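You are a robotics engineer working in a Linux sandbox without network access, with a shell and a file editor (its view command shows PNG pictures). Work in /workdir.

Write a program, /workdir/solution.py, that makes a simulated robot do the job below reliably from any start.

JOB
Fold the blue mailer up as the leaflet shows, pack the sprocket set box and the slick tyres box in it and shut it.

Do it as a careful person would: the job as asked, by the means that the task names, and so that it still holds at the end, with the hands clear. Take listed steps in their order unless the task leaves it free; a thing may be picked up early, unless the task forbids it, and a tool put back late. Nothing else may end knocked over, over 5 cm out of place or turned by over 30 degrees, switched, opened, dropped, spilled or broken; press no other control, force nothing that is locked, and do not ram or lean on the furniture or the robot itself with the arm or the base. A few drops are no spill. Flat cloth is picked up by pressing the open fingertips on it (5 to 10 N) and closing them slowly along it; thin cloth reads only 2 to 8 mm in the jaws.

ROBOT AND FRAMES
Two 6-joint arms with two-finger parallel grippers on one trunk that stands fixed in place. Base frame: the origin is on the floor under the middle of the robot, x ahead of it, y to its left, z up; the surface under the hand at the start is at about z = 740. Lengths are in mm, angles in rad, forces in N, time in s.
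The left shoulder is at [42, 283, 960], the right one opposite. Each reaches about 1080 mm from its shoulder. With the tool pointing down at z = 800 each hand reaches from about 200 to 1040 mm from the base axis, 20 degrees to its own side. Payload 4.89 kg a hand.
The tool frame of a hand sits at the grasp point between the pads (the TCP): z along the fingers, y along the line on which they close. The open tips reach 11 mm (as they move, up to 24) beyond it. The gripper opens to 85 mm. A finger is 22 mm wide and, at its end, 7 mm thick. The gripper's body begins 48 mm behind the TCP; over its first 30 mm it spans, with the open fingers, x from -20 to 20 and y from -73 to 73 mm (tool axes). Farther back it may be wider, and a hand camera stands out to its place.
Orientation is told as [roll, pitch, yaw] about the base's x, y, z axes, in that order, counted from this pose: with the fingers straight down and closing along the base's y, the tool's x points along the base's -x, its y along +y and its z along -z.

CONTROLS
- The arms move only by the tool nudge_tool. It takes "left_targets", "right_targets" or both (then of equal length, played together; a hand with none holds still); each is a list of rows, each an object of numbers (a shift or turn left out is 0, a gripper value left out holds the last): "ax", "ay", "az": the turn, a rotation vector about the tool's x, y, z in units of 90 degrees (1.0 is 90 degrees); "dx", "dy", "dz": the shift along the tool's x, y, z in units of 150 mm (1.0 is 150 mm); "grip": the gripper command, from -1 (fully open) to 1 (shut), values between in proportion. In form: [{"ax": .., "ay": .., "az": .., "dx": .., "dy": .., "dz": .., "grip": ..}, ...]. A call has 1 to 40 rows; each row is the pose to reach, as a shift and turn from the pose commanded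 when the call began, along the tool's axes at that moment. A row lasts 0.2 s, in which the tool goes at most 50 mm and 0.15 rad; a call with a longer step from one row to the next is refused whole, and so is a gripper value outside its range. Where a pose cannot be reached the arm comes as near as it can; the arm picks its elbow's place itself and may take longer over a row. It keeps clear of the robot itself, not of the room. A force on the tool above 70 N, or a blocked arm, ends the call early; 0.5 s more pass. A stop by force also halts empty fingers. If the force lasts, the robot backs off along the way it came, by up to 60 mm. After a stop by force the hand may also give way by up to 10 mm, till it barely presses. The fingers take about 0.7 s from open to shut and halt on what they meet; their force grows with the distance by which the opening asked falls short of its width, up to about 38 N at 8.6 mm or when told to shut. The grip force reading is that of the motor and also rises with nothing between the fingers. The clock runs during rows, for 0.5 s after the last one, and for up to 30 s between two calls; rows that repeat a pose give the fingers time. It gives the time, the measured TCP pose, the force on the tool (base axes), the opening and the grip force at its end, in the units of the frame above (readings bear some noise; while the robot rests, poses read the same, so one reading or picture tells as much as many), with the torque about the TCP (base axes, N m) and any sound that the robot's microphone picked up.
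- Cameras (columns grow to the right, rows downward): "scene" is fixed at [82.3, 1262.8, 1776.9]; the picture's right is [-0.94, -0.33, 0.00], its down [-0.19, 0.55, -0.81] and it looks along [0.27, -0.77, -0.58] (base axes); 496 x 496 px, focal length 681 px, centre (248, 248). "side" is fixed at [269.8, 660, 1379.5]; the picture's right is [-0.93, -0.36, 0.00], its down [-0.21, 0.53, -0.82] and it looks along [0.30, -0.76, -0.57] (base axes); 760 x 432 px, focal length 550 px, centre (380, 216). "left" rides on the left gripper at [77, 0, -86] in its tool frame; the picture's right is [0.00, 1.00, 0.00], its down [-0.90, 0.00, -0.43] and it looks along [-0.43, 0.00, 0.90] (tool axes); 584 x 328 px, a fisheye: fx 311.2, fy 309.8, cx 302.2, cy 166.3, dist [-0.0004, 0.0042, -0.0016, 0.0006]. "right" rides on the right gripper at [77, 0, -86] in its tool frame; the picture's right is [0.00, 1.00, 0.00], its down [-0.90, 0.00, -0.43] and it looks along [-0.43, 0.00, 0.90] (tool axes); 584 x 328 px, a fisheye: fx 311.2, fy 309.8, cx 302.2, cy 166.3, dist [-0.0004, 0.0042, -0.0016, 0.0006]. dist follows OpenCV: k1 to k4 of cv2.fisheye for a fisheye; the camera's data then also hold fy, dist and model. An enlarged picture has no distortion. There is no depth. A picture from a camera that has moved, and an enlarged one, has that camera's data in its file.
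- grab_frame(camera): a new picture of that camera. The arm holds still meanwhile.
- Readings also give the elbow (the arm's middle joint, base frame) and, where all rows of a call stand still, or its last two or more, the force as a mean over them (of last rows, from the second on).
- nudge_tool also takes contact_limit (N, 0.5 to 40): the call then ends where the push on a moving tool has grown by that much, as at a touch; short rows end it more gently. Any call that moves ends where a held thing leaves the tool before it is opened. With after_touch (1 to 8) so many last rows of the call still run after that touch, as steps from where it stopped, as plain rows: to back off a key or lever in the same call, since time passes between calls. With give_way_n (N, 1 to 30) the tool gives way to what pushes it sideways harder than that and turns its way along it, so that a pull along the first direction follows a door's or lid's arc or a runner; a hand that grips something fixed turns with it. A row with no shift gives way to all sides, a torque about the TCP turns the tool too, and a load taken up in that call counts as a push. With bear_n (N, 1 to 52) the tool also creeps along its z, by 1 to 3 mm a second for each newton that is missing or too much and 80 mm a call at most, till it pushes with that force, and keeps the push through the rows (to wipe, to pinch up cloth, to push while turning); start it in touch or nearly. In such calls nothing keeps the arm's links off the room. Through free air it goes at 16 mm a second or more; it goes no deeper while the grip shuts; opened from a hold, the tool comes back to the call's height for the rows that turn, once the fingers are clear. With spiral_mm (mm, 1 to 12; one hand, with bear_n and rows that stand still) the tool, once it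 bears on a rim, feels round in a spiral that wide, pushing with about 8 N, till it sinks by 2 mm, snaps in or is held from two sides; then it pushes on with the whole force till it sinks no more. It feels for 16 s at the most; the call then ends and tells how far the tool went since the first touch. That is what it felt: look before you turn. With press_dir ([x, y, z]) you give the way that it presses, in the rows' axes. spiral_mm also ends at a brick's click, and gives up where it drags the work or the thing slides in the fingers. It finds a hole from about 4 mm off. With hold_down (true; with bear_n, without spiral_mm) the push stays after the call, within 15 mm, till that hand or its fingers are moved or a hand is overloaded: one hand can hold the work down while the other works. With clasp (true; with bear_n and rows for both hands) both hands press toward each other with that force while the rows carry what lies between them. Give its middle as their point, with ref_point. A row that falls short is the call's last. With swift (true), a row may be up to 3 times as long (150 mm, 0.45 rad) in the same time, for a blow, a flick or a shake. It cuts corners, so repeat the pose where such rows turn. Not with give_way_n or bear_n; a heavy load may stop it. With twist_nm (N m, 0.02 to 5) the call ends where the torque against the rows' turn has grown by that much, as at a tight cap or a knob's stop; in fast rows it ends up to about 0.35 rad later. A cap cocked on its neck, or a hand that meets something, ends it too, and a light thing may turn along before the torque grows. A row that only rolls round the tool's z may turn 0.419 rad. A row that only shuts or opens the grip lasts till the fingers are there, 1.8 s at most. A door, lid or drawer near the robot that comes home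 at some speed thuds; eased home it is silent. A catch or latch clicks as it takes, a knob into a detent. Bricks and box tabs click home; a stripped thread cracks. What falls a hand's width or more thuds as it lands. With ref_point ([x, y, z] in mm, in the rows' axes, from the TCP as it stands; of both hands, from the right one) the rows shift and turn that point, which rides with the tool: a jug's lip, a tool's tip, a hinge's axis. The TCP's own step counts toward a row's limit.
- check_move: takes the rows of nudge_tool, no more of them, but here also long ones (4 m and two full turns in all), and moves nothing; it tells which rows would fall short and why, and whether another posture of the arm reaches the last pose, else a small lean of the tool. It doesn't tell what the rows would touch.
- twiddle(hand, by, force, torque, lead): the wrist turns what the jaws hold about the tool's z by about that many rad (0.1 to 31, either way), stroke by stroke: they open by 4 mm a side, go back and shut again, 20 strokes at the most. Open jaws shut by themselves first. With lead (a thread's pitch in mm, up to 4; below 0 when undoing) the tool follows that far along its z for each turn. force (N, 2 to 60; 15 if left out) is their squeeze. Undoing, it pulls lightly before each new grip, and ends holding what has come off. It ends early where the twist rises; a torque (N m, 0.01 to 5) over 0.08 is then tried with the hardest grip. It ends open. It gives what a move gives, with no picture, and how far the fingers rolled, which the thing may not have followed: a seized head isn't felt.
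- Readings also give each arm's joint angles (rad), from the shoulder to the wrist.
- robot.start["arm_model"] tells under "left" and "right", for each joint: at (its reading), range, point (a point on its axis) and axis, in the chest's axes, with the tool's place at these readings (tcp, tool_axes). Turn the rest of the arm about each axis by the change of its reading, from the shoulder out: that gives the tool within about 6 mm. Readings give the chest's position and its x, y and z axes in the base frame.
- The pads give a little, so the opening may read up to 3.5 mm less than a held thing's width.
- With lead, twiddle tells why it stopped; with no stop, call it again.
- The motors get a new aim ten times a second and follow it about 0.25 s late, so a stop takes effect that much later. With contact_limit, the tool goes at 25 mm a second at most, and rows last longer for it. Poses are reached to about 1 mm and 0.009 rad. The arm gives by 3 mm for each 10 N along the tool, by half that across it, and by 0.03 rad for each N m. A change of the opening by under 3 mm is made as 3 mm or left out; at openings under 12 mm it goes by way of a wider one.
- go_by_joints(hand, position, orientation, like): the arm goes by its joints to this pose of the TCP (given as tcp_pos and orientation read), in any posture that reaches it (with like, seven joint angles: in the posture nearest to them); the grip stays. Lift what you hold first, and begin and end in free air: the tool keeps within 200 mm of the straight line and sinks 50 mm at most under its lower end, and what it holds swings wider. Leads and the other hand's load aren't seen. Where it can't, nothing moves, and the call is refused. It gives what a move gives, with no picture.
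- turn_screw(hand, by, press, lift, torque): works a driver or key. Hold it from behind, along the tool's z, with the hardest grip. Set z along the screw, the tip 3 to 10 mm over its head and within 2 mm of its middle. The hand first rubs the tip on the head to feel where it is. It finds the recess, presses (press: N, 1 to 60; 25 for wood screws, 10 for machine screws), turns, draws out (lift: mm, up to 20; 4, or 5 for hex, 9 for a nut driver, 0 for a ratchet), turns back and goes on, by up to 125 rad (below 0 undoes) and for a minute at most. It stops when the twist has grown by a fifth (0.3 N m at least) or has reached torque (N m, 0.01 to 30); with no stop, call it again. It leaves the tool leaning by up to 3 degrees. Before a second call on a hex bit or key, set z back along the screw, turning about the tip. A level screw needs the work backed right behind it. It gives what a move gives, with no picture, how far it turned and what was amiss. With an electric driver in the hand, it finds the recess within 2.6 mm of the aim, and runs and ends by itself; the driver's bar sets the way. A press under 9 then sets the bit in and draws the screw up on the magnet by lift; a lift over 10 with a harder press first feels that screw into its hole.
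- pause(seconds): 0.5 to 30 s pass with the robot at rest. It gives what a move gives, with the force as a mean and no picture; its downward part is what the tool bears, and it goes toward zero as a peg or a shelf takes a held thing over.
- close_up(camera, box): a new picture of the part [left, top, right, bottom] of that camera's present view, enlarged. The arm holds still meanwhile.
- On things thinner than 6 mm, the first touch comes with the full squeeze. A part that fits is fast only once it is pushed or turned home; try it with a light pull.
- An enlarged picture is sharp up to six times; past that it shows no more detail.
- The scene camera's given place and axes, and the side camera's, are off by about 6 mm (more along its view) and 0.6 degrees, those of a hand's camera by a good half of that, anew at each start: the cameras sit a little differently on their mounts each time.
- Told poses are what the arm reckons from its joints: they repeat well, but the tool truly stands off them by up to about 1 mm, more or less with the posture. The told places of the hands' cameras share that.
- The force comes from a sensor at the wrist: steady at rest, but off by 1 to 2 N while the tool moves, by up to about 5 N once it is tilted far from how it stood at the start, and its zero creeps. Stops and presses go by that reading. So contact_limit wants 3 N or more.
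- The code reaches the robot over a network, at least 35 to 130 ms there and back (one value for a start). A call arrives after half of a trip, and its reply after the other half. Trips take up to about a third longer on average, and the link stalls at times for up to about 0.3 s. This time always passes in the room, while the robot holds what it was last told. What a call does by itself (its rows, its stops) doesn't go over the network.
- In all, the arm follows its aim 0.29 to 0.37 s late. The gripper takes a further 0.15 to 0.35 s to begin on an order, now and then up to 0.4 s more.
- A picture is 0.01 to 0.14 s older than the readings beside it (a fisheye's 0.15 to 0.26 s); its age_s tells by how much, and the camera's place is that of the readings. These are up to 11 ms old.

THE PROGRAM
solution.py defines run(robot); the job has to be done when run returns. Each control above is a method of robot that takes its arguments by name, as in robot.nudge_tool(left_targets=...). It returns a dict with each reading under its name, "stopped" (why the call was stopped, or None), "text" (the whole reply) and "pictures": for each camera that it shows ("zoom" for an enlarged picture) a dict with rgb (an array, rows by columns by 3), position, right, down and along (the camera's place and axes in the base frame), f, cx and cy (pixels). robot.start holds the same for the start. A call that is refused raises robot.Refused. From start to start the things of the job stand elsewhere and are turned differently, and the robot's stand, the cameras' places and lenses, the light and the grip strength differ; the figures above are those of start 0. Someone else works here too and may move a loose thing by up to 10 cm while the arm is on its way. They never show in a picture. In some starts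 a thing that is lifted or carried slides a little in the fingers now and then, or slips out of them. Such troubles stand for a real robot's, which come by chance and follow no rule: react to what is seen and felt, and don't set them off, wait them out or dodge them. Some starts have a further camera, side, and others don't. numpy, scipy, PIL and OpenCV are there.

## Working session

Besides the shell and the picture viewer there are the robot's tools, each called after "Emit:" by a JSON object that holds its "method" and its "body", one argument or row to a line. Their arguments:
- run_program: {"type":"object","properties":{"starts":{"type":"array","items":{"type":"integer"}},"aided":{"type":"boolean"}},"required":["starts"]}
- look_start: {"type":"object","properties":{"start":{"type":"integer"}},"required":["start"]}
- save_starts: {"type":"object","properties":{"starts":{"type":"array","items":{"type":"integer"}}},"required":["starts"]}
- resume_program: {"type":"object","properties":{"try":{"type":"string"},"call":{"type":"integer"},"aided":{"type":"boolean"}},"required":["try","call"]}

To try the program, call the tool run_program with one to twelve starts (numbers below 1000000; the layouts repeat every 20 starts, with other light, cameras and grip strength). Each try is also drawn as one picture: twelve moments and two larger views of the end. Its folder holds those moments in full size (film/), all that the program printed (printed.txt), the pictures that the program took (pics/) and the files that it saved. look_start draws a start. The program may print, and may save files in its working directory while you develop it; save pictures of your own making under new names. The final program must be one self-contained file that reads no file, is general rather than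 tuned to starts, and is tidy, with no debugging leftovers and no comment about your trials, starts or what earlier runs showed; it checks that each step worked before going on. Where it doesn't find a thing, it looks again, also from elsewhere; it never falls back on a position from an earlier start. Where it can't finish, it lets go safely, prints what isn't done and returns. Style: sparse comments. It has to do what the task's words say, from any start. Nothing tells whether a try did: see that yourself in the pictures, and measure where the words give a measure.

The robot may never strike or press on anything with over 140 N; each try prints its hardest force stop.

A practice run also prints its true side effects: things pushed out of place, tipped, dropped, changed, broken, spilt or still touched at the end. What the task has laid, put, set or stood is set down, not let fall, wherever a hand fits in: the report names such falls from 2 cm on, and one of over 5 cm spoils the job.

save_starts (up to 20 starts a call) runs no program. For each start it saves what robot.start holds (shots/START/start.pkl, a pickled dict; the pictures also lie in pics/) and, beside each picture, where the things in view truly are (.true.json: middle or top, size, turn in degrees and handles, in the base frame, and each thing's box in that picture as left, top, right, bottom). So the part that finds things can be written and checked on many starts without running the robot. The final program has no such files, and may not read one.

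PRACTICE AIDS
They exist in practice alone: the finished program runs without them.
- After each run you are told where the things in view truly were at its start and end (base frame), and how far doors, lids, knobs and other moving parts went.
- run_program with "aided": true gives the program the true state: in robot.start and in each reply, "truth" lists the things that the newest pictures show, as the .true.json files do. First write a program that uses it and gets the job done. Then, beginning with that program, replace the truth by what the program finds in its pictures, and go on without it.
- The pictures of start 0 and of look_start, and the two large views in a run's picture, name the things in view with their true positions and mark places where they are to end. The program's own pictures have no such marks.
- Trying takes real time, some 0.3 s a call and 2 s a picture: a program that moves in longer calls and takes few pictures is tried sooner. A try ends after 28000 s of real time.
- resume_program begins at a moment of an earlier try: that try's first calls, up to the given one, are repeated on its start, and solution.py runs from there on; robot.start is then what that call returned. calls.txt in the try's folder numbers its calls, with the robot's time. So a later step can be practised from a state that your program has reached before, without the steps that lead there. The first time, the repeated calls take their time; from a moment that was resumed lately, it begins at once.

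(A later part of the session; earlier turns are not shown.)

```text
truly, parts that move: blue mailer tuck flap turns from 90 (shut) to 0 (open) degrees: -0 at the start, -0 to 122.6 on the way, 88.2 at the end; blue mailer right lid wing turns from 90 (shut) to 0 (open) degrees: 0 at the start, -0.4 to 161.7 on the way, 94.4 at the end; blue mailer left inner wall turns from 90 (shut) to 0 (open) degrees: -0 at the start, -0 to 111.2 on the way, 86.6 at the end; blue mailer lid turns from 90 (shut) to 0 (open) degrees: -0 at the start, -4.7 to 91.5 on the way, 91.4 at the end; blue mailer left wall top turns from 90 (shut) to 0 (open) degrees: -0 at the start, -1.3 to 97.7 on the way, 92.8 at the end; blue mailer left front ear turns from 90 (shut) to 0 (open) degrees: -0 at the start, -29.9 to 156.9 on the way, 89.7 at the end; blue mailer left outer wall turns from 90 (shut) to 0 (open) degrees: -0 at the start, -0.2 to 90.4 on the way, 89.6 at the end; blue mailer left lid wing turns from 90 (shut) to 0 (open) degrees: 0 at the start, 0 to 159.3 on the way, 92.6 at the end

start 3: the program ran to its end; ended at 553 s after 259 calls; force stops 0; side effects: gear box was dropped, not set down; sprocket set box was let fall 6 cm into its place; picture: runs/047_start3/film.png
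truly, at the start (base frame, mm): blue mailer middle [460.0, 57.0, 741.0], turned -100.0 degrees; sprocket set box middle [528.0, 359.0, 749.0], turned 138.0 degrees; blue mailer inside top [464.0, 56.0, 743.0], turned -100.0 degrees; slick tyres box middle [587.0, -302.0, 749.0], turned -169.0 degrees; blue mailer left inner wall middle [491.0, 238.0, 741.0], turned to -0.0 degrees (shut 90.0, open 0.0); blue mailer right back ear middle [523.0, -58.0, 741.0], turned to 0.0 degrees (shut 90.0, open 0.0); blue mailer right inner wall middle [429.0, -124.0, 741.0], turned to -0.0 degrees (shut 90.0, open 0.0); blue mailer right lid wing middle [606.0, -64.0, 741.0], turned to 0.0 degrees (shut 90.0, open 0.0); blue mailer right wall top middle [435.0, -91.0, 741.0], turned to -0.0 degrees (shut 90.0, open 0.0); blue mailer left wall top middle [485.0, 205.0, 741.0], turned to -0.0 degrees (shut 90.0, open 0.0); blue mailer right outer wall middle [441.0, -57.0, 741.0], turned to -0.0 degrees (shut 90.0, open 0.0); blue mailer left outer wall middle [479.0, 170.0, 741.0], turned to -0.0 degrees (shut 90.0, open 0.0); blue mailer left back ear middle [558.0, 144.0, 741.0], turned to 0.0 degrees (shut 90.0, open 0.0); blue mailer back wall middle [542.0, 43.0, 741.0], turned to -0.0 degrees (shut 90.0, open 0.0); blue mailer left front ear middle [397.0, 172.0, 741.0], turned to -0.0 degrees (shut 90.0, open 0.0); blue mailer lid middle [622.0, 29.0, 741.0], turned to -0.0 degrees (shut 90.0, open 0.0)
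truly, at the end (base frame, mm): blue mailer middle [454.0, -63.0, 741.0], turned -90.0 degrees; sprocket set box middle [456.0, -32.0, 752.0], turned 180.0 degrees; blue mailer inside top [458.0, -63.0, 743.0], turned -90.0 degrees; slick tyres box middle [461.0, -30.0, 770.0], turned 180.0 degrees; blue mailer right wall top middle [453.0, -143.0, 804.0], turned to 93.6 degrees (shut 90.0, open 0.0); blue mailer left wall top middle [454.0, 17.0, 804.0], turned to 93.5 degrees (shut 90.0, open 0.0); blue mailer right back ear middle [481.0, -144.0, 771.0], turned to 89.5 degrees (shut 90.0, open 0.0); blue mailer right outer wall middle [453.0, -147.0, 773.0], turned to 89.6 degrees (shut 90.0, open 0.0); blue mailer left back ear middle [483.0, 16.0, 771.0], turned to 90.0 degrees (shut 90.0, open 0.0); blue mailer left outer wall middle [454.0, 20.0, 773.0], turned to 89.6 degrees (shut 90.0, open 0.0); blue mailer right lid wing middle [455.0, -134.0, 779.0], turned to 93.2 degrees (shut 90.0, open 0.0); blue mailer left lid wing middle [456.0, 7.0, 779.0], turned to 93.3 degrees (shut 90.0, open 0.0); blue mailer right inner wall middle [453.0, -140.0, 773.0], turned to 85.8 degrees (shut 90.0, open 0.0); blue mailer left inner wall middle [454.0, 13.0, 773.0], turned to 85.8 degrees (shut 90.0, open 0.0); blue mailer right front ear middle [424.0, -143.0, 772.0], turned to 89.4 degrees (shut 90.0, open 0.0); blue mailer left front ear middle [425.0, 17.0, 772.0], turned to 89.8 degrees (shut 90.0, open 0.0)
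truly, parts that move: blue mailer left inner wall turns from 90 (shut) to 0 (open) degrees: -0 at the start, -0 to 110.7 on the way, 85.8 at the end; blue mailer right back ear turns from 90 (shut) to 0 (open) degrees: 0 at the start, -19.6 to 152.1 on the way, 89.5 at the end; blue mailer right inner wall turns from 90 (shut) to 0 (open) degrees: -0 at the start, -0 to 108.6 on the way, 85.8 at the end; blue mailer right lid wing turns from 90 (shut) to 0 (open) degrees: 0 at the start, -0.2 to 160.8 on the way, 93.2 at the end; blue mailer right wall top turns from 90 (shut) to 0 (open) degrees: -0 at the start, -0 to 98.4 on the way, 93.6 at the end; blue mailer left wall top turns from 90 (shut) to 0 (open) degrees: -0 at the start, -1.1 to 98 on the way, 93.5 at the end; blue mailer right outer wall turns from 90 (shut) to 0 (open) degrees: -0 at the start, -0 to 90.4 on the way, 89.6 at the end; blue mailer left outer wall turns from 90 (shut) to 0 (open) degrees: -0 at the start, -0.1 to 90.4 on the way, 89.6 at the end

start 4: the program ran to its end; ended at 609 s after 296 calls; force stops 1, the hardest at 70 N; side effects: gear box was dropped, not set down; sprocket set box was let fall 8 cm into its place; picture: runs/047_start4/film.png
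truly, at the start (base frame, mm): blue mailer middle [547.0, -3.0, 741.0], turned -89.0 degrees; sprocket set box middle [643.0, 288.0, 749.0], turned 131.0 degrees; blue mailer inside top [551.0, -3.0, 743.0], turned -89.0 degrees; slick tyres box middle [682.0, -243.0, 749.0], turned -27.0 degrees; blue mailer left inner wall middle [544.0, 181.0, 741.0], turned to -0.0 degrees (shut 90.0, open 0.0); blue mailer left wall top middle [545.0, 147.0, 741.0], turned to -0.0 degrees (shut 90.0, open 0.0); blue mailer right inner wall middle [550.0, -187.0, 741.0], turned to -0.0 degrees (shut 90.0, open 0.0); blue mailer right wall top middle [549.0, -153.0, 741.0], turned to -0.0 degrees (shut 90.0, open 0.0); blue mailer right outer wall middle [549.0, -118.0, 741.0], turned to -0.0 degrees (shut 90.0, open 0.0); blue mailer left outer wall middle [545.0, 112.0, 741.0], turned to -0.0 degrees (shut 90.0, open 0.0); blue mailer right back ear middle [630.0, -104.0, 741.0], turned to 0.0 degrees (shut 90.0, open 0.0); blue mailer left back ear middle [627.0, 101.0, 741.0], turned to 0.0 degrees (shut 90.0, open 0.0); blue mailer right front ear middle [467.0, -107.0, 741.0], turned to -0.0 degrees (shut 90.0, open 0.0); blue mailer left front ear middle [464.0, 98.0, 741.0], turned to -0.0 degrees (shut 90.0, open 0.0); blue mailer right lid wing middle [713.0, -95.0, 741.0], turned to 0.0 degrees (shut 90.0, open 0.0); blue mailer left lid wing middle [710.0, 95.0, 741.0], turned to 0.0 degrees (shut 90.0, open 0.0)
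truly, at the end (base frame, mm): blue mailer middle [537.0, 58.0, 741.0], turned -118.0 degrees; sprocket set box middle [557.0, 87.0, 752.0], turned 152.0 degrees; blue mailer inside top [541.0, 56.0, 743.0], turned -118.0 degrees; slick tyres box middle [559.0, 83.0, 770.0], turned -28.0 degrees; blue mailer left wall top middle [575.0, 128.0, 804.0], turned to 92.6 degrees (shut 90.0, open 0.0); blue mailer right wall top middle [499.0, -13.0, 804.0], turned to 93.1 degrees (shut 90.0, open 0.0); blue mailer left front ear middle [550.0, 142.0, 772.0], turned to 89.4 degrees (shut 90.0, open 0.0); blue mailer left outer wall middle [577.0, 131.0, 773.0], turned to 89.6 degrees (shut 90.0, open 0.0); blue mailer left lid wing middle [572.0, 119.0, 779.0], turned to 92.2 degrees (shut 90.0, open 0.0); blue mailer right back ear middle [524.0, -26.0, 771.0], turned to 90.0 degrees (shut 90.0, open 0.0); blue mailer left inner wall middle [574.0, 125.0, 774.0], turned to 86.7 degrees (shut 90.0, open 0.0); blue mailer left back ear middle [600.0, 115.0, 771.0], turned to 89.5 degrees (shut 90.0, open 0.0); blue mailer right lid wing middle [505.0, -5.0, 779.0], turned to 94.6 degrees (shut 90.0, open 0.0); blue mailer right outer wall middle [498.0, -16.0, 773.0], turned to 89.6 degrees (shut 90.0, open 0.0); blue mailer right inner wall middle [501.0, -10.0, 773.0], turned to 86.2 degrees (shut 90.0, open 0.0); blue mailer lid middle [538.0, 57.0, 802.0], turned to 91.4 degrees (shut 90.0, open 0.0)
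truly, parts that move: blue mailer left inner wall turns from 90 (shut) to 0 (open) degrees: -0 at the start, -0 to 108.7 on the way, 86.7 at the end; blue mailer left wall top turns from 90 (shut) to 0 (open) degrees: -0 at the start, -0 to 98.3 on the way, 92.6 at the end; blue mailer right inner wall turns from 90 (shut) to 0 (open) degrees: -0 at the start, -0 to 109.9 on the way, 86.2 at the end; blue mailer right wall top turns from 90 (shut) to 0 (open) degrees: -0 at the start, -1 to 96.8 on the way, 93.1 at the end; blue mailer right outer wall turns from 90 (shut) to 0 (open) degrees: -0 at the start, -0.1 to 90.5 on the way, 89.6 at the end; blue mailer left outer wall turns from 90 (shut) to 0 (open) degrees: -0 at the start, -0 to 90.4 on the way, 89.6 at the end; blue mailer right back ear turns from 90 (shut) to 0 (open) degrees: 0 at the start, -17.7 to 160.5 on the way, 90 at the end; blue mailer left back ear turns from 90 (shut) to 0 (open) degrees: 0 at the start, -17.7 to 151.1 on the way, 89.5 at the end

start 5: the program ran to its end; ended at 578 s after 270 calls; force stops 0; side effects: none; picture: runs/047_start5/film.png
truly, at the start (base frame, mm): blue mailer middle [534.0, 90.0, 741.0], turned -112.0 degrees; sprocket set box middle [636.0, 382.0, 749.0], turned -43.0 degrees; blue mailer inside top [538.0, 89.0, 743.0], turned -112.0 degrees; slick tyres box middle [626.0, -325.0, 749.0], turned 13.0 degrees; blue mailer right back ear middle [571.0, -36.0, 741.0], turned to 0.0 degrees (shut 90.0, open 0.0); blue mailer right inner wall middle [465.0, -80.0, 741.0], turned to -0.0 degrees (shut 90.0, open 0.0); blue mailer right wall top middle [478.0, -49.0, 741.0], turned to -0.0 degrees (shut 90.0, open 0.0); blue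 mailer left inner wall middle [603.0, 260.0, 741.0], turned to -0.0 degrees (shut 90.0, open 0.0); blue mailer right outer wall middle [491.0, -16.0, 741.0], turned to -0.0 degrees (shut 90.0, open 0.0); blue mailer right lid wing middle [650.0, -60.0, 741.0], turned to 0.0 degrees (shut 90.0, open 0.0); blue mailer left wall top middle [591.0, 229.0, 741.0], turned to -0.0 degrees (shut 90.0, open 0.0); blue mailer left outer wall middle [577.0, 197.0, 741.0], turned to -0.0 degrees (shut 90.0, open 0.0); blue mailer back wall middle [611.0, 59.0, 741.0], turned to -0.0 degrees (shut 90.0, open 0.0); blue mailer left back ear middle [648.0, 154.0, 741.0], turned to 0.0 degrees (shut 90.0, open 0.0); blue mailer right front ear middle [420.0, 26.0, 741.0], turned to -0.0 degrees (shut 90.0, open 0.0); blue mailer lid middle [686.0, 28.0, 741.0], turned to -0.0 degrees (shut 90.0, open 0.0)
truly, at the end (base frame, mm): blue mailer middle [529.0, 49.0, 741.0], turned -92.0 degrees; sprocket set box middle [539.0, 15.0, 752.0], turned -2.0 degrees; blue mailer inside top [533.0, 49.0, 743.0], turned -92.0 degrees; slick tyres box middle [537.0, 85.0, 752.0], turned 0.0 degrees; blue mailer left wall top middle [532.0, 129.0, 804.0], turned to 93.2 degrees (shut 90.0, open 0.0); blue mailer right wall top middle [527.0, -31.0, 804.0], turned to 93.6 degrees (shut 90.0, open 0.0); blue mailer right back ear middle [555.0, -32.0, 771.0], turned to 89.5 degrees (shut 90.0, open 0.0); blue mailer left back ear middle [560.0, 128.0, 771.0], turned to 89.5 degrees (shut 90.0, open 0.0); blue mailer left outer wall middle [532.0, 132.0, 773.0], turned to 89.6 degrees (shut 90.0, open 0.0); blue mailer right outer wall middle [527.0, -35.0, 773.0], turned to 89.6 degrees (shut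 90.0, open 0.0); blue mailer left lid wing middle [533.0, 119.0, 779.0], turned to 95.1 degrees (shut 90.0, open 0.0); blue mailer right lid wing middle [529.0, -22.0, 779.0], turned to 93.7 degrees (shut 90.0, open 0.0); blue mailer left inner wall middle [532.0, 125.0, 773.0], turned to 86.1 degrees (shut 90.0, open 0.0); blue mailer right inner wall middle [527.0, -27.0, 773.0], turned to 85.7 degrees (shut 90.0, open 0.0); blue mailer left front ear middle [502.0, 130.0, 772.0], turned to 89.4 degrees (shut 90.0, open 0.0); blue mailer right front ear middle [498.0, -30.0, 772.0], turned to 89.4 degrees (shut 90.0, open 0.0)
truly, parts that move: blue mailer right back ear turns from 90 (shut) to 0 (open) degrees: 0 at the start, -18.7 to 152.6 on the way, 89.5 at the end; blue mailer right inner wall turns from 90 (shut) to 0 (open) degrees: -0 at the start, -0 to 108.5 on the way, 85.7 at the end; blue mailer right wall top turns from 90 (shut) to 0 (open) degrees: -0 at the start, -0 to 98.6 on the way, 93.6 at the end; blue mailer left inner wall turns from 90 (shut) to 0 (open) degrees: -0 at the start, -0 to 108.5 on the way, 86.1 at the end; blue mailer right outer wall turns from 90 (shut) to 0 (open) degrees: -0 at the start, -0 to 90.4 on the way, 89.6 at the end; blue mailer right lid wing turns from 90 (shut) to 0 (open) degrees: 0 at the start, -0.2 to 162.5 on the way, 93.7 at the end; blue mailer left wall top turns from 90 (shut) to 0 (open) degrees: -0 at the start, -1.6 to 98.1 on the way, 93.2 at the end; blue mailer left outer wall turns from 90 (shut) to 0 (open) degrees: -0 at the start, -0.1 to 90.4 on the way, 89.6 at the end

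start 6: the program ran to its end; ended at 603 s after 286 calls; force stops 0; side effects: none; picture: runs/047_start6/film.png
truly, at the start (base frame, mm): blue mailer middle [582.0, -36.0, 741.0], turned -106.0 degrees; sprocket set box middle [617.0, 267.0, 749.0], turned 63.0 degrees; blue mailer inside top [585.0, -37.0, 743.0], turned -106.0 degrees; slick tyres box middle [609.0, -387.0, 749.0], turned 21.0 degrees; blue mailer right inner wall middle [531.0, -213.0, 741.0], turned to -0.0 degrees (shut 90.0, open 0.0); blue mailer right wall top middle [540.0, -180.0, 741.0], turned to -0.0 degrees (shut 90.0, open 0.0); blue mailer right outer wall middle [550.0, -147.0, 741.0], turned to -0.0 degrees (shut 90.0, open 0.0); blue mailer left inner wall middle [633.0, 140.0, 741.0], turned to -0.0 degrees (shut 90.0, open 0.0); blue mailer right back ear middle [632.0, -157.0, 741.0], turned to 0.0 degrees (shut 90.0, open 0.0); blue mailer left wall top middle [623.0, 108.0, 741.0], turned to -0.0 degrees (shut 90.0, open 0.0); blue mailer right front ear middle [475.0, -112.0, 741.0], turned to -0.0 degrees (shut 90.0, open 0.0); blue mailer left outer wall middle [614.0, 74.0, 741.0], turned to -0.0 degrees (shut 90.0, open 0.0); blue mailer left front ear middle [532.0, 85.0, 741.0], turned to -0.0 degrees (shut 90.0, open 0.0); blue mailer right lid wing middle [713.0, -173.0, 741.0], turned to 0.0 degrees (shut 90.0, open 0.0); blue mailer left back ear middle [688.0, 40.0, 741.0], turned to 0.0 degrees (shut 90.0, open 0.0); blue mailer back wall middle [662.0, -59.0, 741.0], turned to -0.0 degrees (shut 90.0, open 0.0)
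truly, at the end (base frame, mm): blue mailer middle [545.0, 43.0, 741.0], turned -91.0 degrees; sprocket set box middle [554.0, 8.0, 752.0], turned -1.0 degrees; blue mailer inside top [549.0, 43.0, 743.0], turned -91.0 degrees; blue mailer right wall top middle [543.0, -37.0, 804.0], turned to 92.2 degrees (shut 90.0, open 0.0); blue mailer left wall top middle [547.0, 124.0, 804.0], turned to 94.1 degrees (shut 90.0, open 0.0); blue mailer right back ear middle [571.0, -37.0, 771.0], turned to 89.5 degrees (shut 90.0, open 0.0); blue mailer right outer wall middle [543.0, -40.0, 773.0], turned to 89.6 degrees (shut 90.0, open 0.0); blue mailer left back ear middle [575.0, 123.0, 771.0], turned to 89.5 degrees (shut 90.0, open 0.0); blue mailer left outer wall middle [547.0, 127.0, 773.0], turned to 89.6 degrees (shut 90.0, open 0.0); blue mailer right lid wing middle [545.0, -27.0, 779.0], turned to 93.4 degrees (shut 90.0, open 0.0); blue mailer left lid wing middle [548.0, 114.0, 779.0], turned to 93.3 degrees (shut 90.0, open 0.0); blue mailer right inner wall middle [543.0, -33.0, 774.0], turned to 87.1 degrees (shut 90.0, open 0.0); blue mailer left inner wall middle [547.0, 120.0, 773.0], turned to 85.2 degrees (shut 90.0, open 0.0); blue mailer left front ear middle [518.0, 124.0, 772.0], turned to 89.5 degrees (shut 90.0, open 0.0); blue mailer right front ear middle [514.0, -36.0, 772.0], turned to 89.4 degrees (shut 90.0, open 0.0); blue mailer lid middle [545.0, 43.0, 802.0], turned to 91.4 degrees (shut 90.0, open 0.0)
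truly, parts that move: blue mailer right inner wall turns from 90 (shut) to 0 (open) degrees: -0 at the start, -0 to 110.9 on the way, 87.1 at the end; blue mailer right wall top turns from 90 (shut) to 0 (open) degrees: -0 at the start, -0 to 98.2 on the way, 92.2 at the end; blue mailer right outer wall turns from 90 (shut) to 0 (open) degrees: -0 at the start, -0 to 90.4 on the way, 89.6 at the end; blue mailer left inner wall turns from 90 (shut) to 0 (open) degrees: -0 at the start, -0 to 109.7 on the way, 85.2 at the end; blue mailer right back ear turns from 90 (shut) to 0 (open) degrees: 0 at the start, -18.1 to 152.6 on the way, 89.5 at the end; blue mailer left wall top turns from 90 (shut) to 0 (open) degrees: -0 at the start, -1.4 to 97.8 on the way, 94.1 at the end; blue mailer right front ear turns from 90 (shut) to 0 (open) degrees: -0 at the start, -39.1 to 158 on the way, 89.4 at the end; blue mailer left outer wall turns from 90 (shut) to 0 (open) degrees: -0 at the start, -0 to 90.4 on the way, 89.6 at the end

start 7: the program ran to its end; ended at 591 s after 271 calls; force stops 0; side effects: none; picture: runs/047_start7/film.png
truly, at the start (base frame, mm): blue mailer middle [479.0, 65.0, 741.0], turned -67.0 degrees; sprocket set box middle [546.0, 364.0, 749.0], turned -58.0 degrees; blue mailer inside top [483.0, 67.0, 743.0], turned -67.0 degrees; slick tyres box middle [547.0, -229.0, 749.0], turned 112.0 degrees; blue mailer right inner wall middle [550.0, -105.0, 741.0], turned to -0.0 degrees (shut 90.0, open 0.0); blue mailer right wall top middle [537.0, -73.0, 741.0], turned to -0.0 degrees (shut 90.0, open 0.0); blue mailer right outer wall middle [524.0, -41.0, 741.0], turned to -0.0 degrees (shut 90.0, open 0.0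); blue mailer right front ear middle [444.0, -61.0, 741.0], turned to -0.0 degrees (shut 90.0, open 0.0); mailer leaflet middle [878.0, 187.0, 873.0], turned -87.0 degrees; blue mailer right back ear middle [594.0, 2.0, 741.0], turned to 0.0 degrees (shut 90.0, open 0.0); blue mailer left lid wing middle [595.0, 216.0, 741.0], turned to 0.0 degrees (shut 90.0, open 0.0); blue mailer tuck flap middle [703.0, 158.0, 741.0], turned to -0.0 degrees (shut 90.0, open 0.0); blue mailer front wall middle [403.0, 33.0, 741.0], turned to 0.0 degrees (shut 90.0, open 0.0); blue mailer right lid wing middle [668.0, 41.0, 741.0], turned to 0.0 degrees (shut 90.0, open 0.0); blue mailer back wall middle [556.0, 97.0, 741.0], turned to -0.0 degrees (shut 90.0, open 0.0); blue mailer lid middle [631.0, 128.0, 741.0], turned to -0.0 degrees (shut 90.0, open 0.0)
truly, at the end (base frame, mm): blue mailer middle [469.0, 135.0, 741.0], turned -91.0 degrees; sprocket set box middle [479.0, 100.0, 752.0], turned -1.0 degrees; blue mailer inside top [473.0, 135.0, 743.0], turned -91.0 degrees; slick tyres box middle [478.0, 172.0, 752.0], turned 179.0 degrees; blue mailer left wall top middle [471.0, 216.0, 804.0], turned to 94.2 degrees (shut 90.0, open 0.0); blue mailer right wall top middle [468.0, 55.0, 804.0], turned to 93.5 degrees (shut 90.0, open 0.0); blue mailer left back ear middle [499.0, 215.0, 771.0], turned to 89.5 degrees (shut 90.0, open 0.0); blue mailer left outer wall middle [471.0, 219.0, 773.0], turned to 89.6 degrees (shut 90.0, open 0.0); blue mailer left lid wing middle [472.0, 206.0, 779.0], turned to 93.4 degrees (shut 90.0, open 0.0); blue mailer right back ear middle [496.0, 55.0, 771.0], turned to 89.5 degrees (shut 90.0, open 0.0); blue mailer right outer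 wall middle [468.0, 52.0, 773.0], turned to 89.6 degrees (shut 90.0, open 0.0); blue mailer right lid wing middle [470.0, 64.0, 779.0], turned to 92.1 degrees (shut 90.0, open 0.0); blue mailer left inner wall middle [471.0, 212.0, 773.0], turned to 85.1 degrees (shut 90.0, open 0.0); blue mailer right inner wall middle [468.0, 59.0, 773.0], turned to 85.9 degrees (shut 90.0, open 0.0); blue mailer left front ear middle [442.0, 216.0, 772.0], turned to 89.4 degrees (shut 90.0, open 0.0); blue mailer right front ear middle [439.0, 56.0, 772.0], turned to 89.4 degrees (shut 90.0, open 0.0)
truly, parts that move: blue mailer right inner wall turns from 90 (shut) to 0 (open) degrees: -0 at the start, -0 to 109.2 on the way, 85.9 at the end; blue mailer right wall top turns from 90 (shut) to 0 (open) degrees: -0 at the start, -1.7 to 97.7 on the way, 93.5 at the end; blue mailer right outer wall turns from 90 (shut) to 0 (open) degrees: -0 at the start, -0.1 to 90.4 on the way, 89.6 at the end; blue mailer right front ear turns from 90 (shut) to 0 (open) degrees: -0 at the start, -37.1 to 155.8 on the way, 89.4 at the end; blue mailer right back ear turns from 90 (shut) to 0 (open) degrees: 0 at the start, -19.2 to 160.4 on the way, 89.5 at the end; blue mailer left lid wing turns from 90 (shut) to 0 (open) degrees: 0 at the start, -0.4 to 161.4 on the way, 93.4 at the end; blue mailer tuck flap turns from 90 (shut) to 0 (open) degrees: -0 at the start, -0 to 124.1 on the way, 88.2 at the end; blue mailer front wall turns from 90 (shut) to 0 (open) degrees: 0 at the start, 0 to 149.3 on the way, 89.2 at the end

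start 8: the program ran to its end; ended at 625 s after 290 calls; force stops 0; side effects: tyre box was dropped, not set down; slick tyres box was let fall 5 cm into its place; picture: runs/047_start8/film.png
truly, at the start (base frame, mm): blue mailer middle [533.0, -76.0, 741.0], turned -116.0 degrees; sprocket set box middle [668.0, 300.0, 749.0], turned 177.0 degrees; blue mailer inside top [537.0, -78.0, 743.0], turned -116.0 degrees; slick tyres box middle [655.0, -363.0, 749.0], turned -95.0 degrees; blue mailer left inner wall middle [612.0, 90.0, 741.0], turned to -0.0 degrees (shut 90.0, open 0.0); blue mailer left wall top middle [598.0, 59.0, 741.0], turned to -0.0 degrees (shut 90.0, open 0.0); blue mailer right lid wing middle [640.0, -233.0, 741.0], turned to 0.0 degrees (shut 90.0, open 0.0); blue mailer right back ear middle [562.0, -204.0, 741.0], turned to 0.0 degrees (shut 90.0, open 0.0); blue mailer right inner wall middle [454.0, -242.0, 741.0], turned to -0.0 degrees (shut 90.0, open 0.0); blue mailer left outer wall middle [583.0, 28.0, 741.0], turned to -0.0 degrees (shut 90.0, open 0.0); blue mailer right wall top middle [468.0, -211.0, 741.0], turned to -0.0 degrees (shut 90.0, open 0.0); blue mailer left front ear middle [504.0, 52.0, 741.0], turned to -0.0 degrees (shut 90.0, open 0.0); blue mailer right outer wall middle [483.0, -180.0, 741.0], turned to -0.0 degrees (shut 90.0, open 0.0); blue mailer left back ear middle [651.0, -19.0, 741.0], turned to 0.0 degrees (shut 90.0, open 0.0); blue mailer lid middle [681.0, -147.0, 741.0], turned to -0.0 degrees (shut 90.0, open 0.0); blue mailer back wall middle [608.0, -112.0, 741.0], turned to -0.0 degrees (shut 90.0, open 0.0)
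truly, at the end (base frame, mm): blue mailer middle [525.0, 5.0, 741.0], turned -91.0 degrees; sprocket set box middle [535.0, -26.0, 752.0], turned 180.0 degrees; blue mailer inside top [529.0, 5.0, 743.0], turned -91.0 degrees; slick tyres box middle [529.0, 14.0, 762.0], turned 180.0 degrees; blue mailer right wall top middle [524.0, -75.0, 804.0], turned to 93.9 degrees (shut 90.0, open 0.0); blue mailer left wall top middle [526.0, 86.0, 804.0], turned to 93.9 degrees (shut 90.0, open 0.0); blue mailer right back ear middle [552.0, -75.0, 771.0], turned to 89.5 degrees (shut 90.0, open 0.0); blue mailer right outer wall middle [524.0, -78.0, 773.0], turned to 89.6 degrees (shut 90.0, open 0.0); blue mailer left back ear middle [554.0, 85.0, 771.0], turned to 89.7 degrees (shut 90.0, open 0.0); blue mailer right lid wing middle [526.0, -65.0, 779.0], turned to 93.1 degrees (shut 90.0, open 0.0); blue mailer left outer wall middle [526.0, 89.0, 773.0], turned to 89.6 degrees (shut 90.0, open 0.0); blue mailer left lid wing middle [527.0, 76.0, 779.0], turned to 93.0 degrees (shut 90.0, open 0.0); blue mailer right inner wall middle [524.0, -71.0, 773.0], turned to 85.5 degrees (shut 90.0, open 0.0); blue mailer left inner wall middle [526.0, 82.0, 773.0], turned to 85.5 degrees (shut 90.0, open 0.0); blue mailer right front ear middle [495.0, -74.0, 772.0], turned to 89.4 degrees (shut 90.0, open 0.0); blue mailer left front ear middle [497.0, 86.0, 772.0], turned to 89.7 degrees (shut 90.0, open 0.0)
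truly, parts that move: blue mailer left inner wall turns from 90 (shut) to 0 (open) degrees: -0 at the start, -0 to 109.3 on the way, 85.5 at the end; blue mailer left wall top turns from 90 (shut) to 0 (open) degrees: -0 at the start, -1.4 to 97.5 on the way, 93.9 at the end; blue mailer right lid wing turns from 90 (shut) to 0 (open) degrees: 0 at the start, -0.5 to 160.4 on the way, 93.1 at the end; blue mailer right back ear turns from 90 (shut) to 0 (open) degrees: 0 at the start, -19.6 to 152.4 on the way, 89.5 at the end; blue mailer right inner wall turns from 90 (shut) to 0 (open) degrees: -0 at the start, -0 to 110.3 on the way, 85.5 at the end; blue mailer left outer wall turns from 90 (shut) to 0 (open) degrees: -0 at the start, -0.1 to 90.4 on the way, 89.6 at the end; blue mailer right wall top turns from 90 (shut) to 0 (open) degrees: -0 at the start, -0 to 98.4 on the way, 93.9 at the end; blue mailer left front ear turns from 90 (shut) to 0 (open) degrees: -0 at the start, -38.1 to 158.4 on the way, 89.7 at the end

start 9: the program ran to its end; ended at 592 s after 269 calls; force stops 0; side effects: none; picture: runs/047_start9/film.png
truly, at the start (base frame, mm): blue mailer middle [417.0, 36.0, 741.0], turned -96.0 degrees; sprocket set box middle [529.0, 348.0, 749.0], turned 32.0 degrees; blue mailer inside top [421.0, 36.0, 743.0], turned -96.0 degrees; slick tyres box middle [518.0, -338.0, 749.0], turned -150.0 degrees; mailer leaflet middle [837.0, -64.0, 873.0], turned -92.0 degrees; blue mailer left lid wing middle [590.0, 114.0, 741.0], turned to 0.0 degrees (shut 90.0, open 0.0); blue mailer right lid wing middle [571.0, -75.0, 741.0], turned to 0.0 degrees (shut 90.0, open 0.0); blue mailer left back ear middle [508.0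, 130.0, 741.0], turned to 0.0 degrees (shut 90.0, open 0.0); blue mailer left inner wall middle [435.0, 219.0, 741.0], turned to -0.0 degrees (shut 90.0, open 0.0); orange club t-shirt middle [615.0, -634.0, 773.0], its own corners (two of the hem, then the upper outer ends) [[549.0, -637.0, 741.0], [605.0, -639.0, 741.0], [643.0, -733.0, 741.0], [557.0, -556.0, 746.0]], the middle of its top edge [697.0, -640.0, 742.0], 20% lying open; blue mailer left wall top middle [432.0, 186.0, 741.0], turned to -0.0 degrees (shut 90.0, open 0.0); blue mailer right back ear middle [488.0, -74.0, 741.0], turned to 0.0 degrees (shut 90.0, open 0.0); blue mailer left outer wall middle [428.0, 151.0, 741.0], turned to -0.0 degrees (shut 90.0, open 0.0); blue mailer tuck flap middle [658.0, 12.0, 741.0], turned to -0.0 degrees (shut 90.0, open 0.0); blue mailer lid middle [580.0, 20.0, 741.0], turned to -0.0 degrees (shut 90.0, open 0.0); blue mailer right inner wall middle [398.0, -146.0, 741.0], turned to -0.0 degrees (shut 90.0, open 0.0)
truly, at the end (base frame, mm): blue mailer middle [410.0, 16.0, 741.0], turned -92.0 degrees; sprocket set box middle [419.0, -15.0, 752.0], turned -3.0 degrees; blue mailer inside top [414.0, 16.0, 743.0], turned -92.0 degrees; slick tyres box middle [410.0, 39.0, 752.0], turned -175.0 degrees; blue mailer right wall top middle [407.0, -64.0, 804.0], turned to 93.3 degrees (shut 90.0, open 0.0); blue mailer left wall top middle [413.0, 96.0, 804.0], turned to 93.9 degrees (shut 90.0, open 0.0); blue mailer right lid wing middle [406.0, -54.0, 786.0], turned to 93.7 degrees (shut 90.0, open 0.0); blue mailer left lid wing middle [411.0, 87.0, 786.0], turned to 93.9 degrees (shut 90.0, open 0.0); blue mailer right back ear middle [436.0, -65.0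, 771.0], turned to 89.5 degrees (shut 90.0, open 0.0); blue mailer right outer wall middle [407.0, -67.0, 773.0], turned to 89.6 degrees (shut 90.0, open 0.0); blue mailer left outer wall middle [413.0, 100.0, 773.0], turned to 89.6 degrees (shut 90.0, open 0.0); blue mailer left back ear middle [441.0, 95.0, 771.0], turned to 89.6 degrees (shut 90.0, open 0.0); blue mailer right inner wall middle [408.0, -60.0, 773.0], turned to 86.0 degrees (shut 90.0, open 0.0); blue mailer left inner wall middle [412.0, 93.0, 773.0], turned to 85.5 degrees (shut 90.0, open 0.0); blue mailer left front ear middle [383.0, 97.0, 772.0], turned to 89.6 degrees (shut 90.0, open 0.0); blue mailer right front ear middle [378.0, -63.0, 772.0], turned to 89.4 degrees (shut 90.0, open 0.0)
truly, parts that move: blue mailer left lid wing turns from 90 (shut) to 0 (open) degrees: 0 at the start, 0 to 161.4 on the way, 93.9 at the end; blue mailer right lid wing turns from 90 (shut) to 0 (open) degrees: 0 at the start, -0.3 to 161.5 on the way, 93.7 at the end; blue mailer left back ear turns from 90 (shut) to 0 (open) degrees: 0 at the start, -19.1 to 159.6 on the way, 89.6 at the end; blue mailer left inner wall turns from 90 (shut) to 0 (open) degrees: -0 at the start, -0 to 108.7 on the way, 85.5 at the end; blue mailer left wall top turns from 90 (shut) to 0 (open) degrees: -0 at the start, -1.4 to 97.7 on the way, 93.9 at the end; blue mailer right back ear turns from 90 (shut) to 0 (open) degrees: 0 at the start, -19.1 to 155.9 on the way, 89.5 at the end; blue mailer left outer wall turns from 90 (shut) to 0 (open) degrees: -0 at the start, -0.1 to 90.4 on the way, 89.6 at the end; blue mailer tuck flap turns from 90 (shut) to 0 (open) degrees: -0 at the start, -0 to 121.7 on the way,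 95.6 at the end

start 10: the program ran to its end; ended at 547 s after 255 calls; force stops 0; side effects: gear box was dropped, not set down; sprocket set box was let fall 6 cm into its place; picture: runs/047_start10/film.png
truly, at the start (base frame, mm): blue mailer middle [585.0, -39.0, 741.0], turned -73.0 degrees; sprocket set box middle [637.0, 232.0, 749.0], turned -15.0 degrees; blue mailer inside top [589.0, -37.0, 743.0], turned -73.0 degrees; slick tyres box middle [689.0, -467.0, 749.0], turned 73.0 degrees; blue mailer left inner wall middle [531.0, 137.0, 741.0], turned to -0.0 degrees (shut 90.0, open 0.0); blue mailer left wall top middle [541.0, 105.0, 741.0], turned to -0.0 degrees (shut 90.0, open 0.0); blue mailer left outer wall middle [551.0, 71.0, 741.0], turned to -0.0 degrees (shut 90.0, open 0.0); blue mailer right inner wall middle [638.0, -214.0, 741.0], turned to -0.0 degrees (shut 90.0, open 0.0); blue mailer left back ear middle [633.0, 83.0, 741.0], turned to 0.0 degrees (shut 90.0, open 0.0); blue mailer right front ear middle [536.0, -160.0, 741.0], turned to -0.0 degrees (shut 90.0, open 0.0); blue mailer right wall top middle [628.0, -182.0, 741.0], turned to -0.0 degrees (shut 90.0, open 0.0); blue mailer left front ear middle [477.0, 36.0, 741.0], turned to -0.0 degrees (shut 90.0, open 0.0); blue mailer right outer wall middle [618.0, -149.0, 741.0], turned to -0.0 degrees (shut 90.0, open 0.0); blue mailer left lid wing middle [714.0, 100.0, 741.0], turned to 0.0 degrees (shut 90.0, open 0.0); blue mailer back wall middle [664.0, -14.0, 741.0], turned to -0.0 degrees (shut 90.0, open 0.0); blue mailer front wall middle [506.0, -63.0, 741.0], turned to 0.0 degrees (shut 90.0, open 0.0)
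truly, at the end (base frame, mm): blue mailer middle [555.0, -58.0, 741.0], turned -89.0 degrees; sprocket set box middle [556.0, -94.0, 752.0], turned 5.0 degrees; blue mailer inside top [559.0, -58.0, 743.0], turned -89.0 degrees; blue mailer right wall top middle [556.0, -138.0, 804.0], turned to 94.1 degrees (shut 90.0, open 0.0); blue mailer left wall top middle [554.0, 23.0, 804.0], turned to 93.5 degrees (shut 90.0, open 0.0); blue mailer left back ear middle [582.0, 23.0, 771.0], turned to 89.5 degrees (shut 90.0, open 0.0); blue mailer right back ear middle [584.0, -137.0, 771.0], turned to 89.9 degrees (shut 90.0, open 0.0); blue mailer right outer wall middle [556.0, -141.0, 773.0], turned to 89.6 degrees (shut 90.0, open 0.0); blue mailer left outer wall middle [554.0, 26.0, 773.0], turned to 89.6 degrees (shut 90.0, open 0.0); blue mailer right lid wing middle [557.0, -128.0, 779.0], turned to 92.9 degrees (shut 90.0, open 0.0); blue mailer left lid wing middle [556.0, 13.0, 779.0], turned to 93.3 degrees (shut 90.0, open 0.0); blue mailer right inner wall middle [556.0, -134.0, 773.0], turned to 85.3 degrees (shut 90.0, open 0.0); blue mailer left inner wall middle [554.0, 19.0, 773.0], turned to 85.9 degrees (shut 90.0, open 0.0); blue mailer right front ear middle [527.0, -138.0, 772.0], turned to 89.8 degrees (shut 90.0, open 0.0); blue mailer left front ear middle [525.0, 22.0, 772.0], turned to 89.4 degrees (shut 90.0, open 0.0); blue mailer lid middle [555.0, -58.0, 802.0], turned to 91.4 degrees (shut 90.0, open 0.0)
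truly, parts that move: blue mailer left inner wall turns from 90 (shut) to 0 (open) degrees: -0 at the start, -0 to 108.6 on the way, 85.9 at the end; blue mailer left wall top turns from 90 (shut) to 0 (open) degrees: -0 at the start, -0 to 98.4 on the way, 93.5 at the end; blue mailer left outer wall turns from 90 (shut) to 0 (open) degrees: -0 at the start, -0 to 90.4 on the way, 89.6 at the end; blue mailer right inner wall turns from 90 (shut) to 0 (open) degrees: -0 at the start, -0 to 109.9 on the way, 85.3 at the end; blue mailer left back ear turns from 90 (shut) to 0 (open) degrees: 0 at the start, -16.8 to 152.6 on the way, 89.5 at the end; blue mailer right front ear turns from 90 (shut) to 0 (open) degrees: -0 at the start, -40.4 to 159.5 on the way, 89.8 at the end; blue mailer right wall top turns from 90 (shut) to 0 (open) degrees: -0 at the start, -1.6 to 97.9 on the way, 94.1 at the end; blue mailer left front ear turns from 90 (shut) to 0 (open) degrees: -0 at the start, -40.4 to 156 on the way, 89.4 at the end

start 11: the program ran to its end; ended at 548 s after 259 calls; force stops 0; side effects: tyre box was dropped, not set down; slick tyres box was let fall 8 cm into its place; picture: runs/047_start11/film.png
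truly, at the start (base frame, mm): blue mailer middle [461.0, 38.0, 741.0], turned 175.0 degrees; sprocket set box middle [449.0, 312.0, 749.0], turned -26.0 degrees; blue mailer inside top [461.0, 34.0, 743.0], turned 175.0 degrees; slick tyres box middle [523.0, -304.0, 749.0], turned 178.0 degrees; blue mailer left lid wing middle [540.0, -135.0, 741.0], turned to 0.0 degrees (shut 90.0, open 0.0); blue mailer tuck flap middle [438.0, -203.0, 741.0], turned to -0.0 degrees (shut 90.0, open 0.0); blue mailer lid middle [445.0, -126.0, 741.0], turned to -0.0 degrees (shut 90.0, open 0.0); blue mailer left back ear middle [555.0, -53.0, 741.0], turned to 0.0 degrees (shut 90.0, open 0.0); blue mailer left front ear middle [571.0, 109.0, 741.0], turned to -0.0 degrees (shut 90.0, open 0.0); blue mailer front wall middle [469.0, 120.0, 741.0], turned to 0.0 degrees (shut 90.0, open 0.0); blue mailer back wall middle [453.0, -45.0, 741.0], turned to -0.0 degrees (shut 90.0, open 0.0); mailer leaflet middle [840.0, -20.0, 873.0], turned -90.0 degrees; blue mailer left wall top middle [610.0, 24.0, 741.0], turned to -0.0 degrees (shut 90.0, open 0.0); blue mailer left inner wall middle [644.0, 20.0, 741.0], turned to -0.0 degrees (shut 90.0, open 0.0); blue mailer left outer wall middle [576.0, 27.0, 741.0], turned to -0.0 degrees (shut 90.0, open 0.0); blue mailer right lid wing middle [351.0, -117.0, 741.0], turned to 0.0 degrees (shut 90.0, open 0.0)
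truly, at the end (base frame, mm): blue mailer middle [419.0, -28.0, 741.0], turned -92.0 degrees; sprocket set box middle [428.0, -60.0, 752.0], turned -2.0 degrees; blue mailer inside top [423.0, -28.0, 743.0], turned -92.0 degrees; slick tyres box middle [421.0, 11.0, 752.0], turned 179.0 degrees; blue mailer right wall top middle [416.0, -108.0, 804.0], turned to 93.4 degrees (shut 90.0, open 0.0); blue mailer left wall top middle [421.0, 52.0, 804.0], turned to 93.9 degrees (shut 90.0, open 0.0); blue mailer right back ear middle [444.0, -109.0, 771.0], turned to 89.5 degrees (shut 90.0, open 0.0); blue mailer right outer wall middle [416.0, -112.0, 773.0], turned to 89.6 degrees (shut 90.0, open 0.0); blue mailer right lid wing middle [418.0, -98.0, 779.0], turned to 94.6 degrees (shut 90.0, open 0.0); blue mailer left outer wall middle [422.0, 55.0, 773.0], turned to 89.6 degrees (shut 90.0, open 0.0); blue mailer left back ear middle [450.0, 51.0, 771.0], turned to 90.0 degrees (shut 90.0, open 0.0); blue mailer left lid wing middle [423.0, 43.0, 779.0], turned to 92.6 degrees (shut 90.0, open 0.0); blue mailer right inner wall middle [416.0, -105.0, 773.0], turned to 85.9 degrees (shut 90.0, open 0.0); blue mailer left inner wall middle [421.0, 48.0, 773.0], turned to 85.4 degrees (shut 90.0, open 0.0); blue mailer left front ear middle [392.0, 53.0, 772.0], turned to 89.8 degrees (shut 90.0, open 0.0); blue mailer right front ear middle [387.0, -107.0, 772.0], turned to 89.4 degrees (shut 90.0, open 0.0)
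truly, parts that move: blue mailer left lid wing turns from 90 (shut) to 0 (open) degrees: 0 at the start, 0 to 160.1 on the way, 92.6 at the end; blue mailer tuck flap turns from 90 (shut) to 0 (open) degrees: -0 at the start, -0 to 122.1 on the way, 88.2 at the end; blue mailer lid turns from 90 (shut) to 0 (open) degrees: -0 at the start, -5.1 to 91.5 on the way, 91.4 at the end; blue mailer left back ear turns from 90 (shut) to 0 (open) degrees: 0 at the start, -19 to 160.8 on the way, 90 at the end; blue mailer left front ear turns from 90 (shut) to 0 (open) degrees: -0 at the start, -44.3 to 157.3 on the way, 89.8 at the end; blue mailer front wall turns from 90 (shut) to 0 (open) degrees: 0 at the start, 0 to 151 on the way, 89.2 at the end; blue mailer back wall turns from 90 (shut) to 0 (open) degrees: -0 at the start, -0.1 to 144.8 on the way, 89.4 at the end; blue mailer left wall top turns from 90 (shut) to 0 (open) degrees: -0 at the start, -1.5 to 97.5 on the way, 93.9 at the end
```

```bash
cd /workdir && for i in 0 1 2 3 4 5 6 7 8 9 10 11; do echo "--- $i"; awk '/INJECT/{f=1} /== Folding the (left|right) wing/{f=0} f' runs/047_start$i/log.txt | grep -E "INJECT|true|^==|drawn|pushed|^[A-Z]|touch" | cut -c1-130 | head -24; tail -1 runs/047_start$i/log.txt | cut -c1-150; done
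```

```text
--- 0
INJECT cross slip [-141.8 -8. 81.7]
true sproc [-140. 2. 8.] -1 0
true slick [299. 95. 8.] -33 0
Packing the sprocket set box: injected
true sproc [-140. 2. 8.] -1 0
true slick [299. 95. 8.] -33 0
== Packing the sprocket set box #181 t403 M[0 -1 1] -0 0
pushed #183 t408 L[-42. -1.4 54.4] F[0 0 0] M[51 2 1] 2 0
true sproc [-191. 6. 8.] -3 0
true slick [251. 83. 8.] -35 0
== Packing the sprocket set box #187 t412 M[0 -1 1] -1 0
true sproc [33. 10. 11.] -1 0
true slick [252. 78. 8.] -36 0
== Packing the slick tyres box #203 t439 M[-1 -1 1] 0 0
true sproc [36. 10. 11.] 1 0
true slick [-34. 7. 11.] 0 0
The mailer is folded, packed and shut.
--- 1
INJECT cross slip [-118.6 -8. 82.3]
true sproc [-117. 3. 8.] 0 0
true slick [307. 65. 8.] 53 0
Packing the sprocket set box: injected
true sproc [-117. 3. 8.] 0 0
true slick [307. 65. 8.] 53 0
== Packing the sprocket set box #199 t440 M[1 -1 1] 1 0
pushed #201 t446 L[-18.2 -1.1 54.8] F[-1 0 0] M[75 1 1] 3 0
true sproc [-191. 8. 8.] -2 0
true slick [235. 55. 8.] 51 0
== Packing the sprocket set box #208 t452 M[0 -2 1] 1 0
true sproc [33. 10. 11.] 0 0
true slick [235. 55. 8.] 51 0
== Packing the slick tyres box #224 t478 M[1 -3 1] 0 0
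true sproc [35. 11. 11.] 0 0
true slick [-36. 7. 11.] 2 0
The mailer is folded, packed and shut.
--- 2
INJECT cross slip [-95.3 -8. 82.9]
true sproc [-175. 4. 22.] 0 0
true slick [395. 107. 8.] 59 0
Packing the sprocket set box: injected
true sproc [-175. 4. 22.] 0 0
true slick [395. 107. 8.] 59 0
== Packing the sprocket set box #193 t436 M[-1 -1 1] 0 0
pushed #195 t442 L[-38.8 0.1 56.3] F[-1 0 4] M[-1 -1 1] 0 0
true sproc [-175. 4. 22.] 0 0
true slick [395. 107. 8.] 59 0
== Packing the sprocket set box #199 t447 M[-52 -1 1] -0 0
true sproc [31. 11. 11.] 0 180
true slick [342. 107. 8.] 59 0
== Packing the slick tyres box #215 t474 M[1 -2 1] -0 0
true sproc [36. 11. 11.] 1 180
true slick [-35. 8. 11.] 0 0
The mailer is folded, packed and shut.
--- 3
INJECT cross slip [-72.1 -8. 83.6]
true sproc [-31. 2. 11.] 0 180
true slick [301. 147. 8.] 12 0
Packing the sprocket set box: injected
true sproc [-31. 2. 11.] 0 180
true slick [301. 147. 8.] 12 0
== Packing the sprocket set box #181 t395 M[0 -2 1] 0 0
touch0.2 #185 t404 M[0 -2 1] 0 0
drawn #186 t408 L[33.2 8.4 21.7] F[-3 -1 9] M[63 3 1] 0 0
true sproc [-31. 2. 11.] 0 180
true slick [239. 143. 8.] 12 0
== Packing the slick tyres box #192 t414 M[-1 -2 1] -0 0
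true sproc [-30. 2. 11.] 0 180
true slick [-33. 8. 29.] 0 0
The mailer is folded, packed and shut.
--- 4
INJECT cross slip [-37.3 -8. 84.5]
true sproc [-37. 3. 11.] -1 0
true slick [260. 154. 8.] -27 0
Packing the sprocket set box: injected
true sproc [-37. 3. 11.] -1 0
true slick [260. 154. 8.] -27 0
== Packing the sprocket set box #190 t412 M[1 -1 1] 1 0
touch0.2 #194 t421 M[1 -1 1] 1 0
drawn #195 t425 L[33.3 9.1 21.4] F[-5 0 9] M[72 3 1] 2 0
true sproc [-38. 4. 11.] -1 0
true slick [192. 148. 8.] -28 0
== Packing the slick tyres box #204 t432 M[0 -1 1] 1 0
true sproc [-36. 2. 11.] 1 0
true slick [243. 226. 8.] 38 0
== Packing the slick tyres box #229 t471 M[1 3 1] -0 0
true sproc [-36. 4. 11.] 0 0
true slick [-33. 6. 29.] 0 0
The mailer is folded, packed and shut.
--- 5
INJECT cross slip [141.6 -8. 82.3]
true sproc [31. 11. 11.] -1 0
true slick [144. 1. 8.] 1 0
Packing the slick tyres box: injected
true sproc [31. 11. 11.] -1 0
true slick [144. 1. 8.] 1 0
== Packing the slick tyres box #197 t430 M[1 -2 1] -0 0
pushed #199 t435 R[44.4 -0.6 54.4] F[1 0 0] M[-49 0 1] -1 0
true sproc [33. 11. 11.] -1 0
true slick [194. 2. 8.] 2 0
== Packing the slick tyres box #203 t439 M[2 -2 1] 0 0
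true sproc [34. 10. 11.] 0 0
true slick [-37. 7. 11.] 2 0
The mailer is folded, packed and shut.
--- 6
INJECT cross slip [118.1 -8. 82.9]
true sproc [32. 10. 11.] -1 0
true slick [121. 1. 8.] -1 0
Packing the slick tyres box: injected
true sproc [32. 10. 11.] -1 0
true slick [121. 1. 8.] -1 0
== Packing the slick tyres box #210 t453 M[1 -2 1] 0 0
pushed #212 t459 R[18. 0.7 55.8] F[1 0 3] M[-72 0 1] -1 0
true sproc [33. 10. 11.] 0 0
true slick [194. 2. 8.] 0 0
== Packing the slick tyres box #219 t465 M[1 -1 1] 0 0
true sproc [36. 11. 11.] 0 0
true slick [-34. 7. 11.] 2 0
The mailer is folded, packed and shut.
--- 7
INJECT cross slip [94.7 -8. 83.4]
true sproc [34. 11. 11.] 0 0
true slick [126. 4. 8.] 0 180
Packing the slick tyres box: injected
true sproc [34. 11. 11.] 0 0
true slick [126. 4. 8.] 0 180
== Packing the slick tyres box #198 t440 M[0 -2 1] -0 0
pushed #200 t446 R[26.9 0.3 54.5] F[1 0 0] M[-67 2 2] -2 0
true sproc [36. 11. 11.] 0 0
true slick [193. 7. 8.] 2 180
== Packing the slick tyres box #204 t450 M[0 0 1] -0 0
true sproc [35. 11. 11.] 0 0
true slick [-36. 7. 11.] 0 180
The mailer is folded, packed and shut.
--- 8
INJECT cross slip [71.2 -8. 84. ]
true sproc [32. 12. 11.] 0 0
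true slick [22. 3. 29.] 0 180
Packing the slick tyres box: injected
true sproc [32. 12. 11.] 0 0
true slick [22. 3. 29.] 0 180
== Packing the slick tyres box #218 t477 M[1 -1 1] -0 0
touch18.0 #222 t485 M[1 0 1] -0 0
drawn #223 t489 R[-34.2 8.2 25.2] F[0 0 0] M[-5 1 1] -0 0
touch14.7 #228 t496 M[-5 1 1] -0 0
drawn #229 t498 R[-33.3 7.4 27.3] F[0 0 0] M[-5 1 1] -0 0
touch14.3 #234 t505 M[-5 1 1] -0 0
drawn #235 t507 R[-34.6 8.6 26.1] F[0 -1 0] M[-5 1 1] -0 0
true sproc [31. 11. 11.] 0 0
true slick [-8. 4. 22.] 0 149
The mailer is folded, packed and shut.
--- 9
INJECT cross slip [36.1 -8. 84.8]
true sproc [32. 11. 11.] -1 0
true slick [31. 3. 29.] 0 0
Packing the slick tyres box: injected
true sproc [32. 11. 11.] -1 0
true slick [31. 3. 29.] 0 0
== Packing the slick tyres box #197 t440 M[0 -1 1] -0 0
touch17.8 #201 t448 M[0 0 1] -0 0
drawn #202 t453 R[-34.6 7.3 31.7] F[0 0 0] M[-15 2 1] -0 0
touch17.9 #207 t460 M[-15 3 1] -0 0 L-3
drawn #208 t463 R[-33.6 7.8 34.7] F[0 0 0] M[-15 3 1] -0 0 L-1
touch15.0 #213 t470 M[-15 3 1] -0 0
drawn #214 t472 R[-34. 8.3 30.6] F[0 -1 0] M[-15 3 1] -0 0
true sproc [31. 9. 11.] -1 0
true slick [-8. -6. 22.] -1 33
The mailer is folded, packed and shut.
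--- 10
INJECT cross slip [32.4 -8. 86.4]
true sproc [36. 1. 11.] 4 0
true slick [414. 120. 8.] 70 0
Packing the sprocket set box: injected
true sproc [36. 1. 11.] 4 0
true slick [414. 120. 8.] 70 0
== Packing the sprocket set box #183 t400 M[-1 -3 1] 1 0
true sproc [36. 1. 11.] 4 0
true slick [414. 120. 8.] 70 0
== Packing the slick tyres box #188 t406 M[0 -3 1] 1 0
true sproc [36. 0. 11.] 4 0
true slick [-34. 7. 11.] 1 0
The mailer is folded, packed and shut.
--- 11
INJECT cross slip [-34.3 -8. 86.5]
true sproc [32. 11. 11.] 1 0
true slick [-39. 1. 11.] 2 0
Packing the slick tyres box: injected
true sproc [32. 11. 11.] 1 0
true slick [-39. 1. 11.] 2 0
== Packing the slick tyres box #197 t422 M[2 -2 1] -0 0
touch-0.5 #201 t431 M[2 -2 1] -0 0
drawn #202 t432 R[-34.6 7.1 20.8] F[-2 -4 10] M[5 4 1] -0 0
true sproc [32. 11. 11.] 1 0
true slick [-39. 1. 11.] 2 0
The mailer is folded, packed and shut.
```

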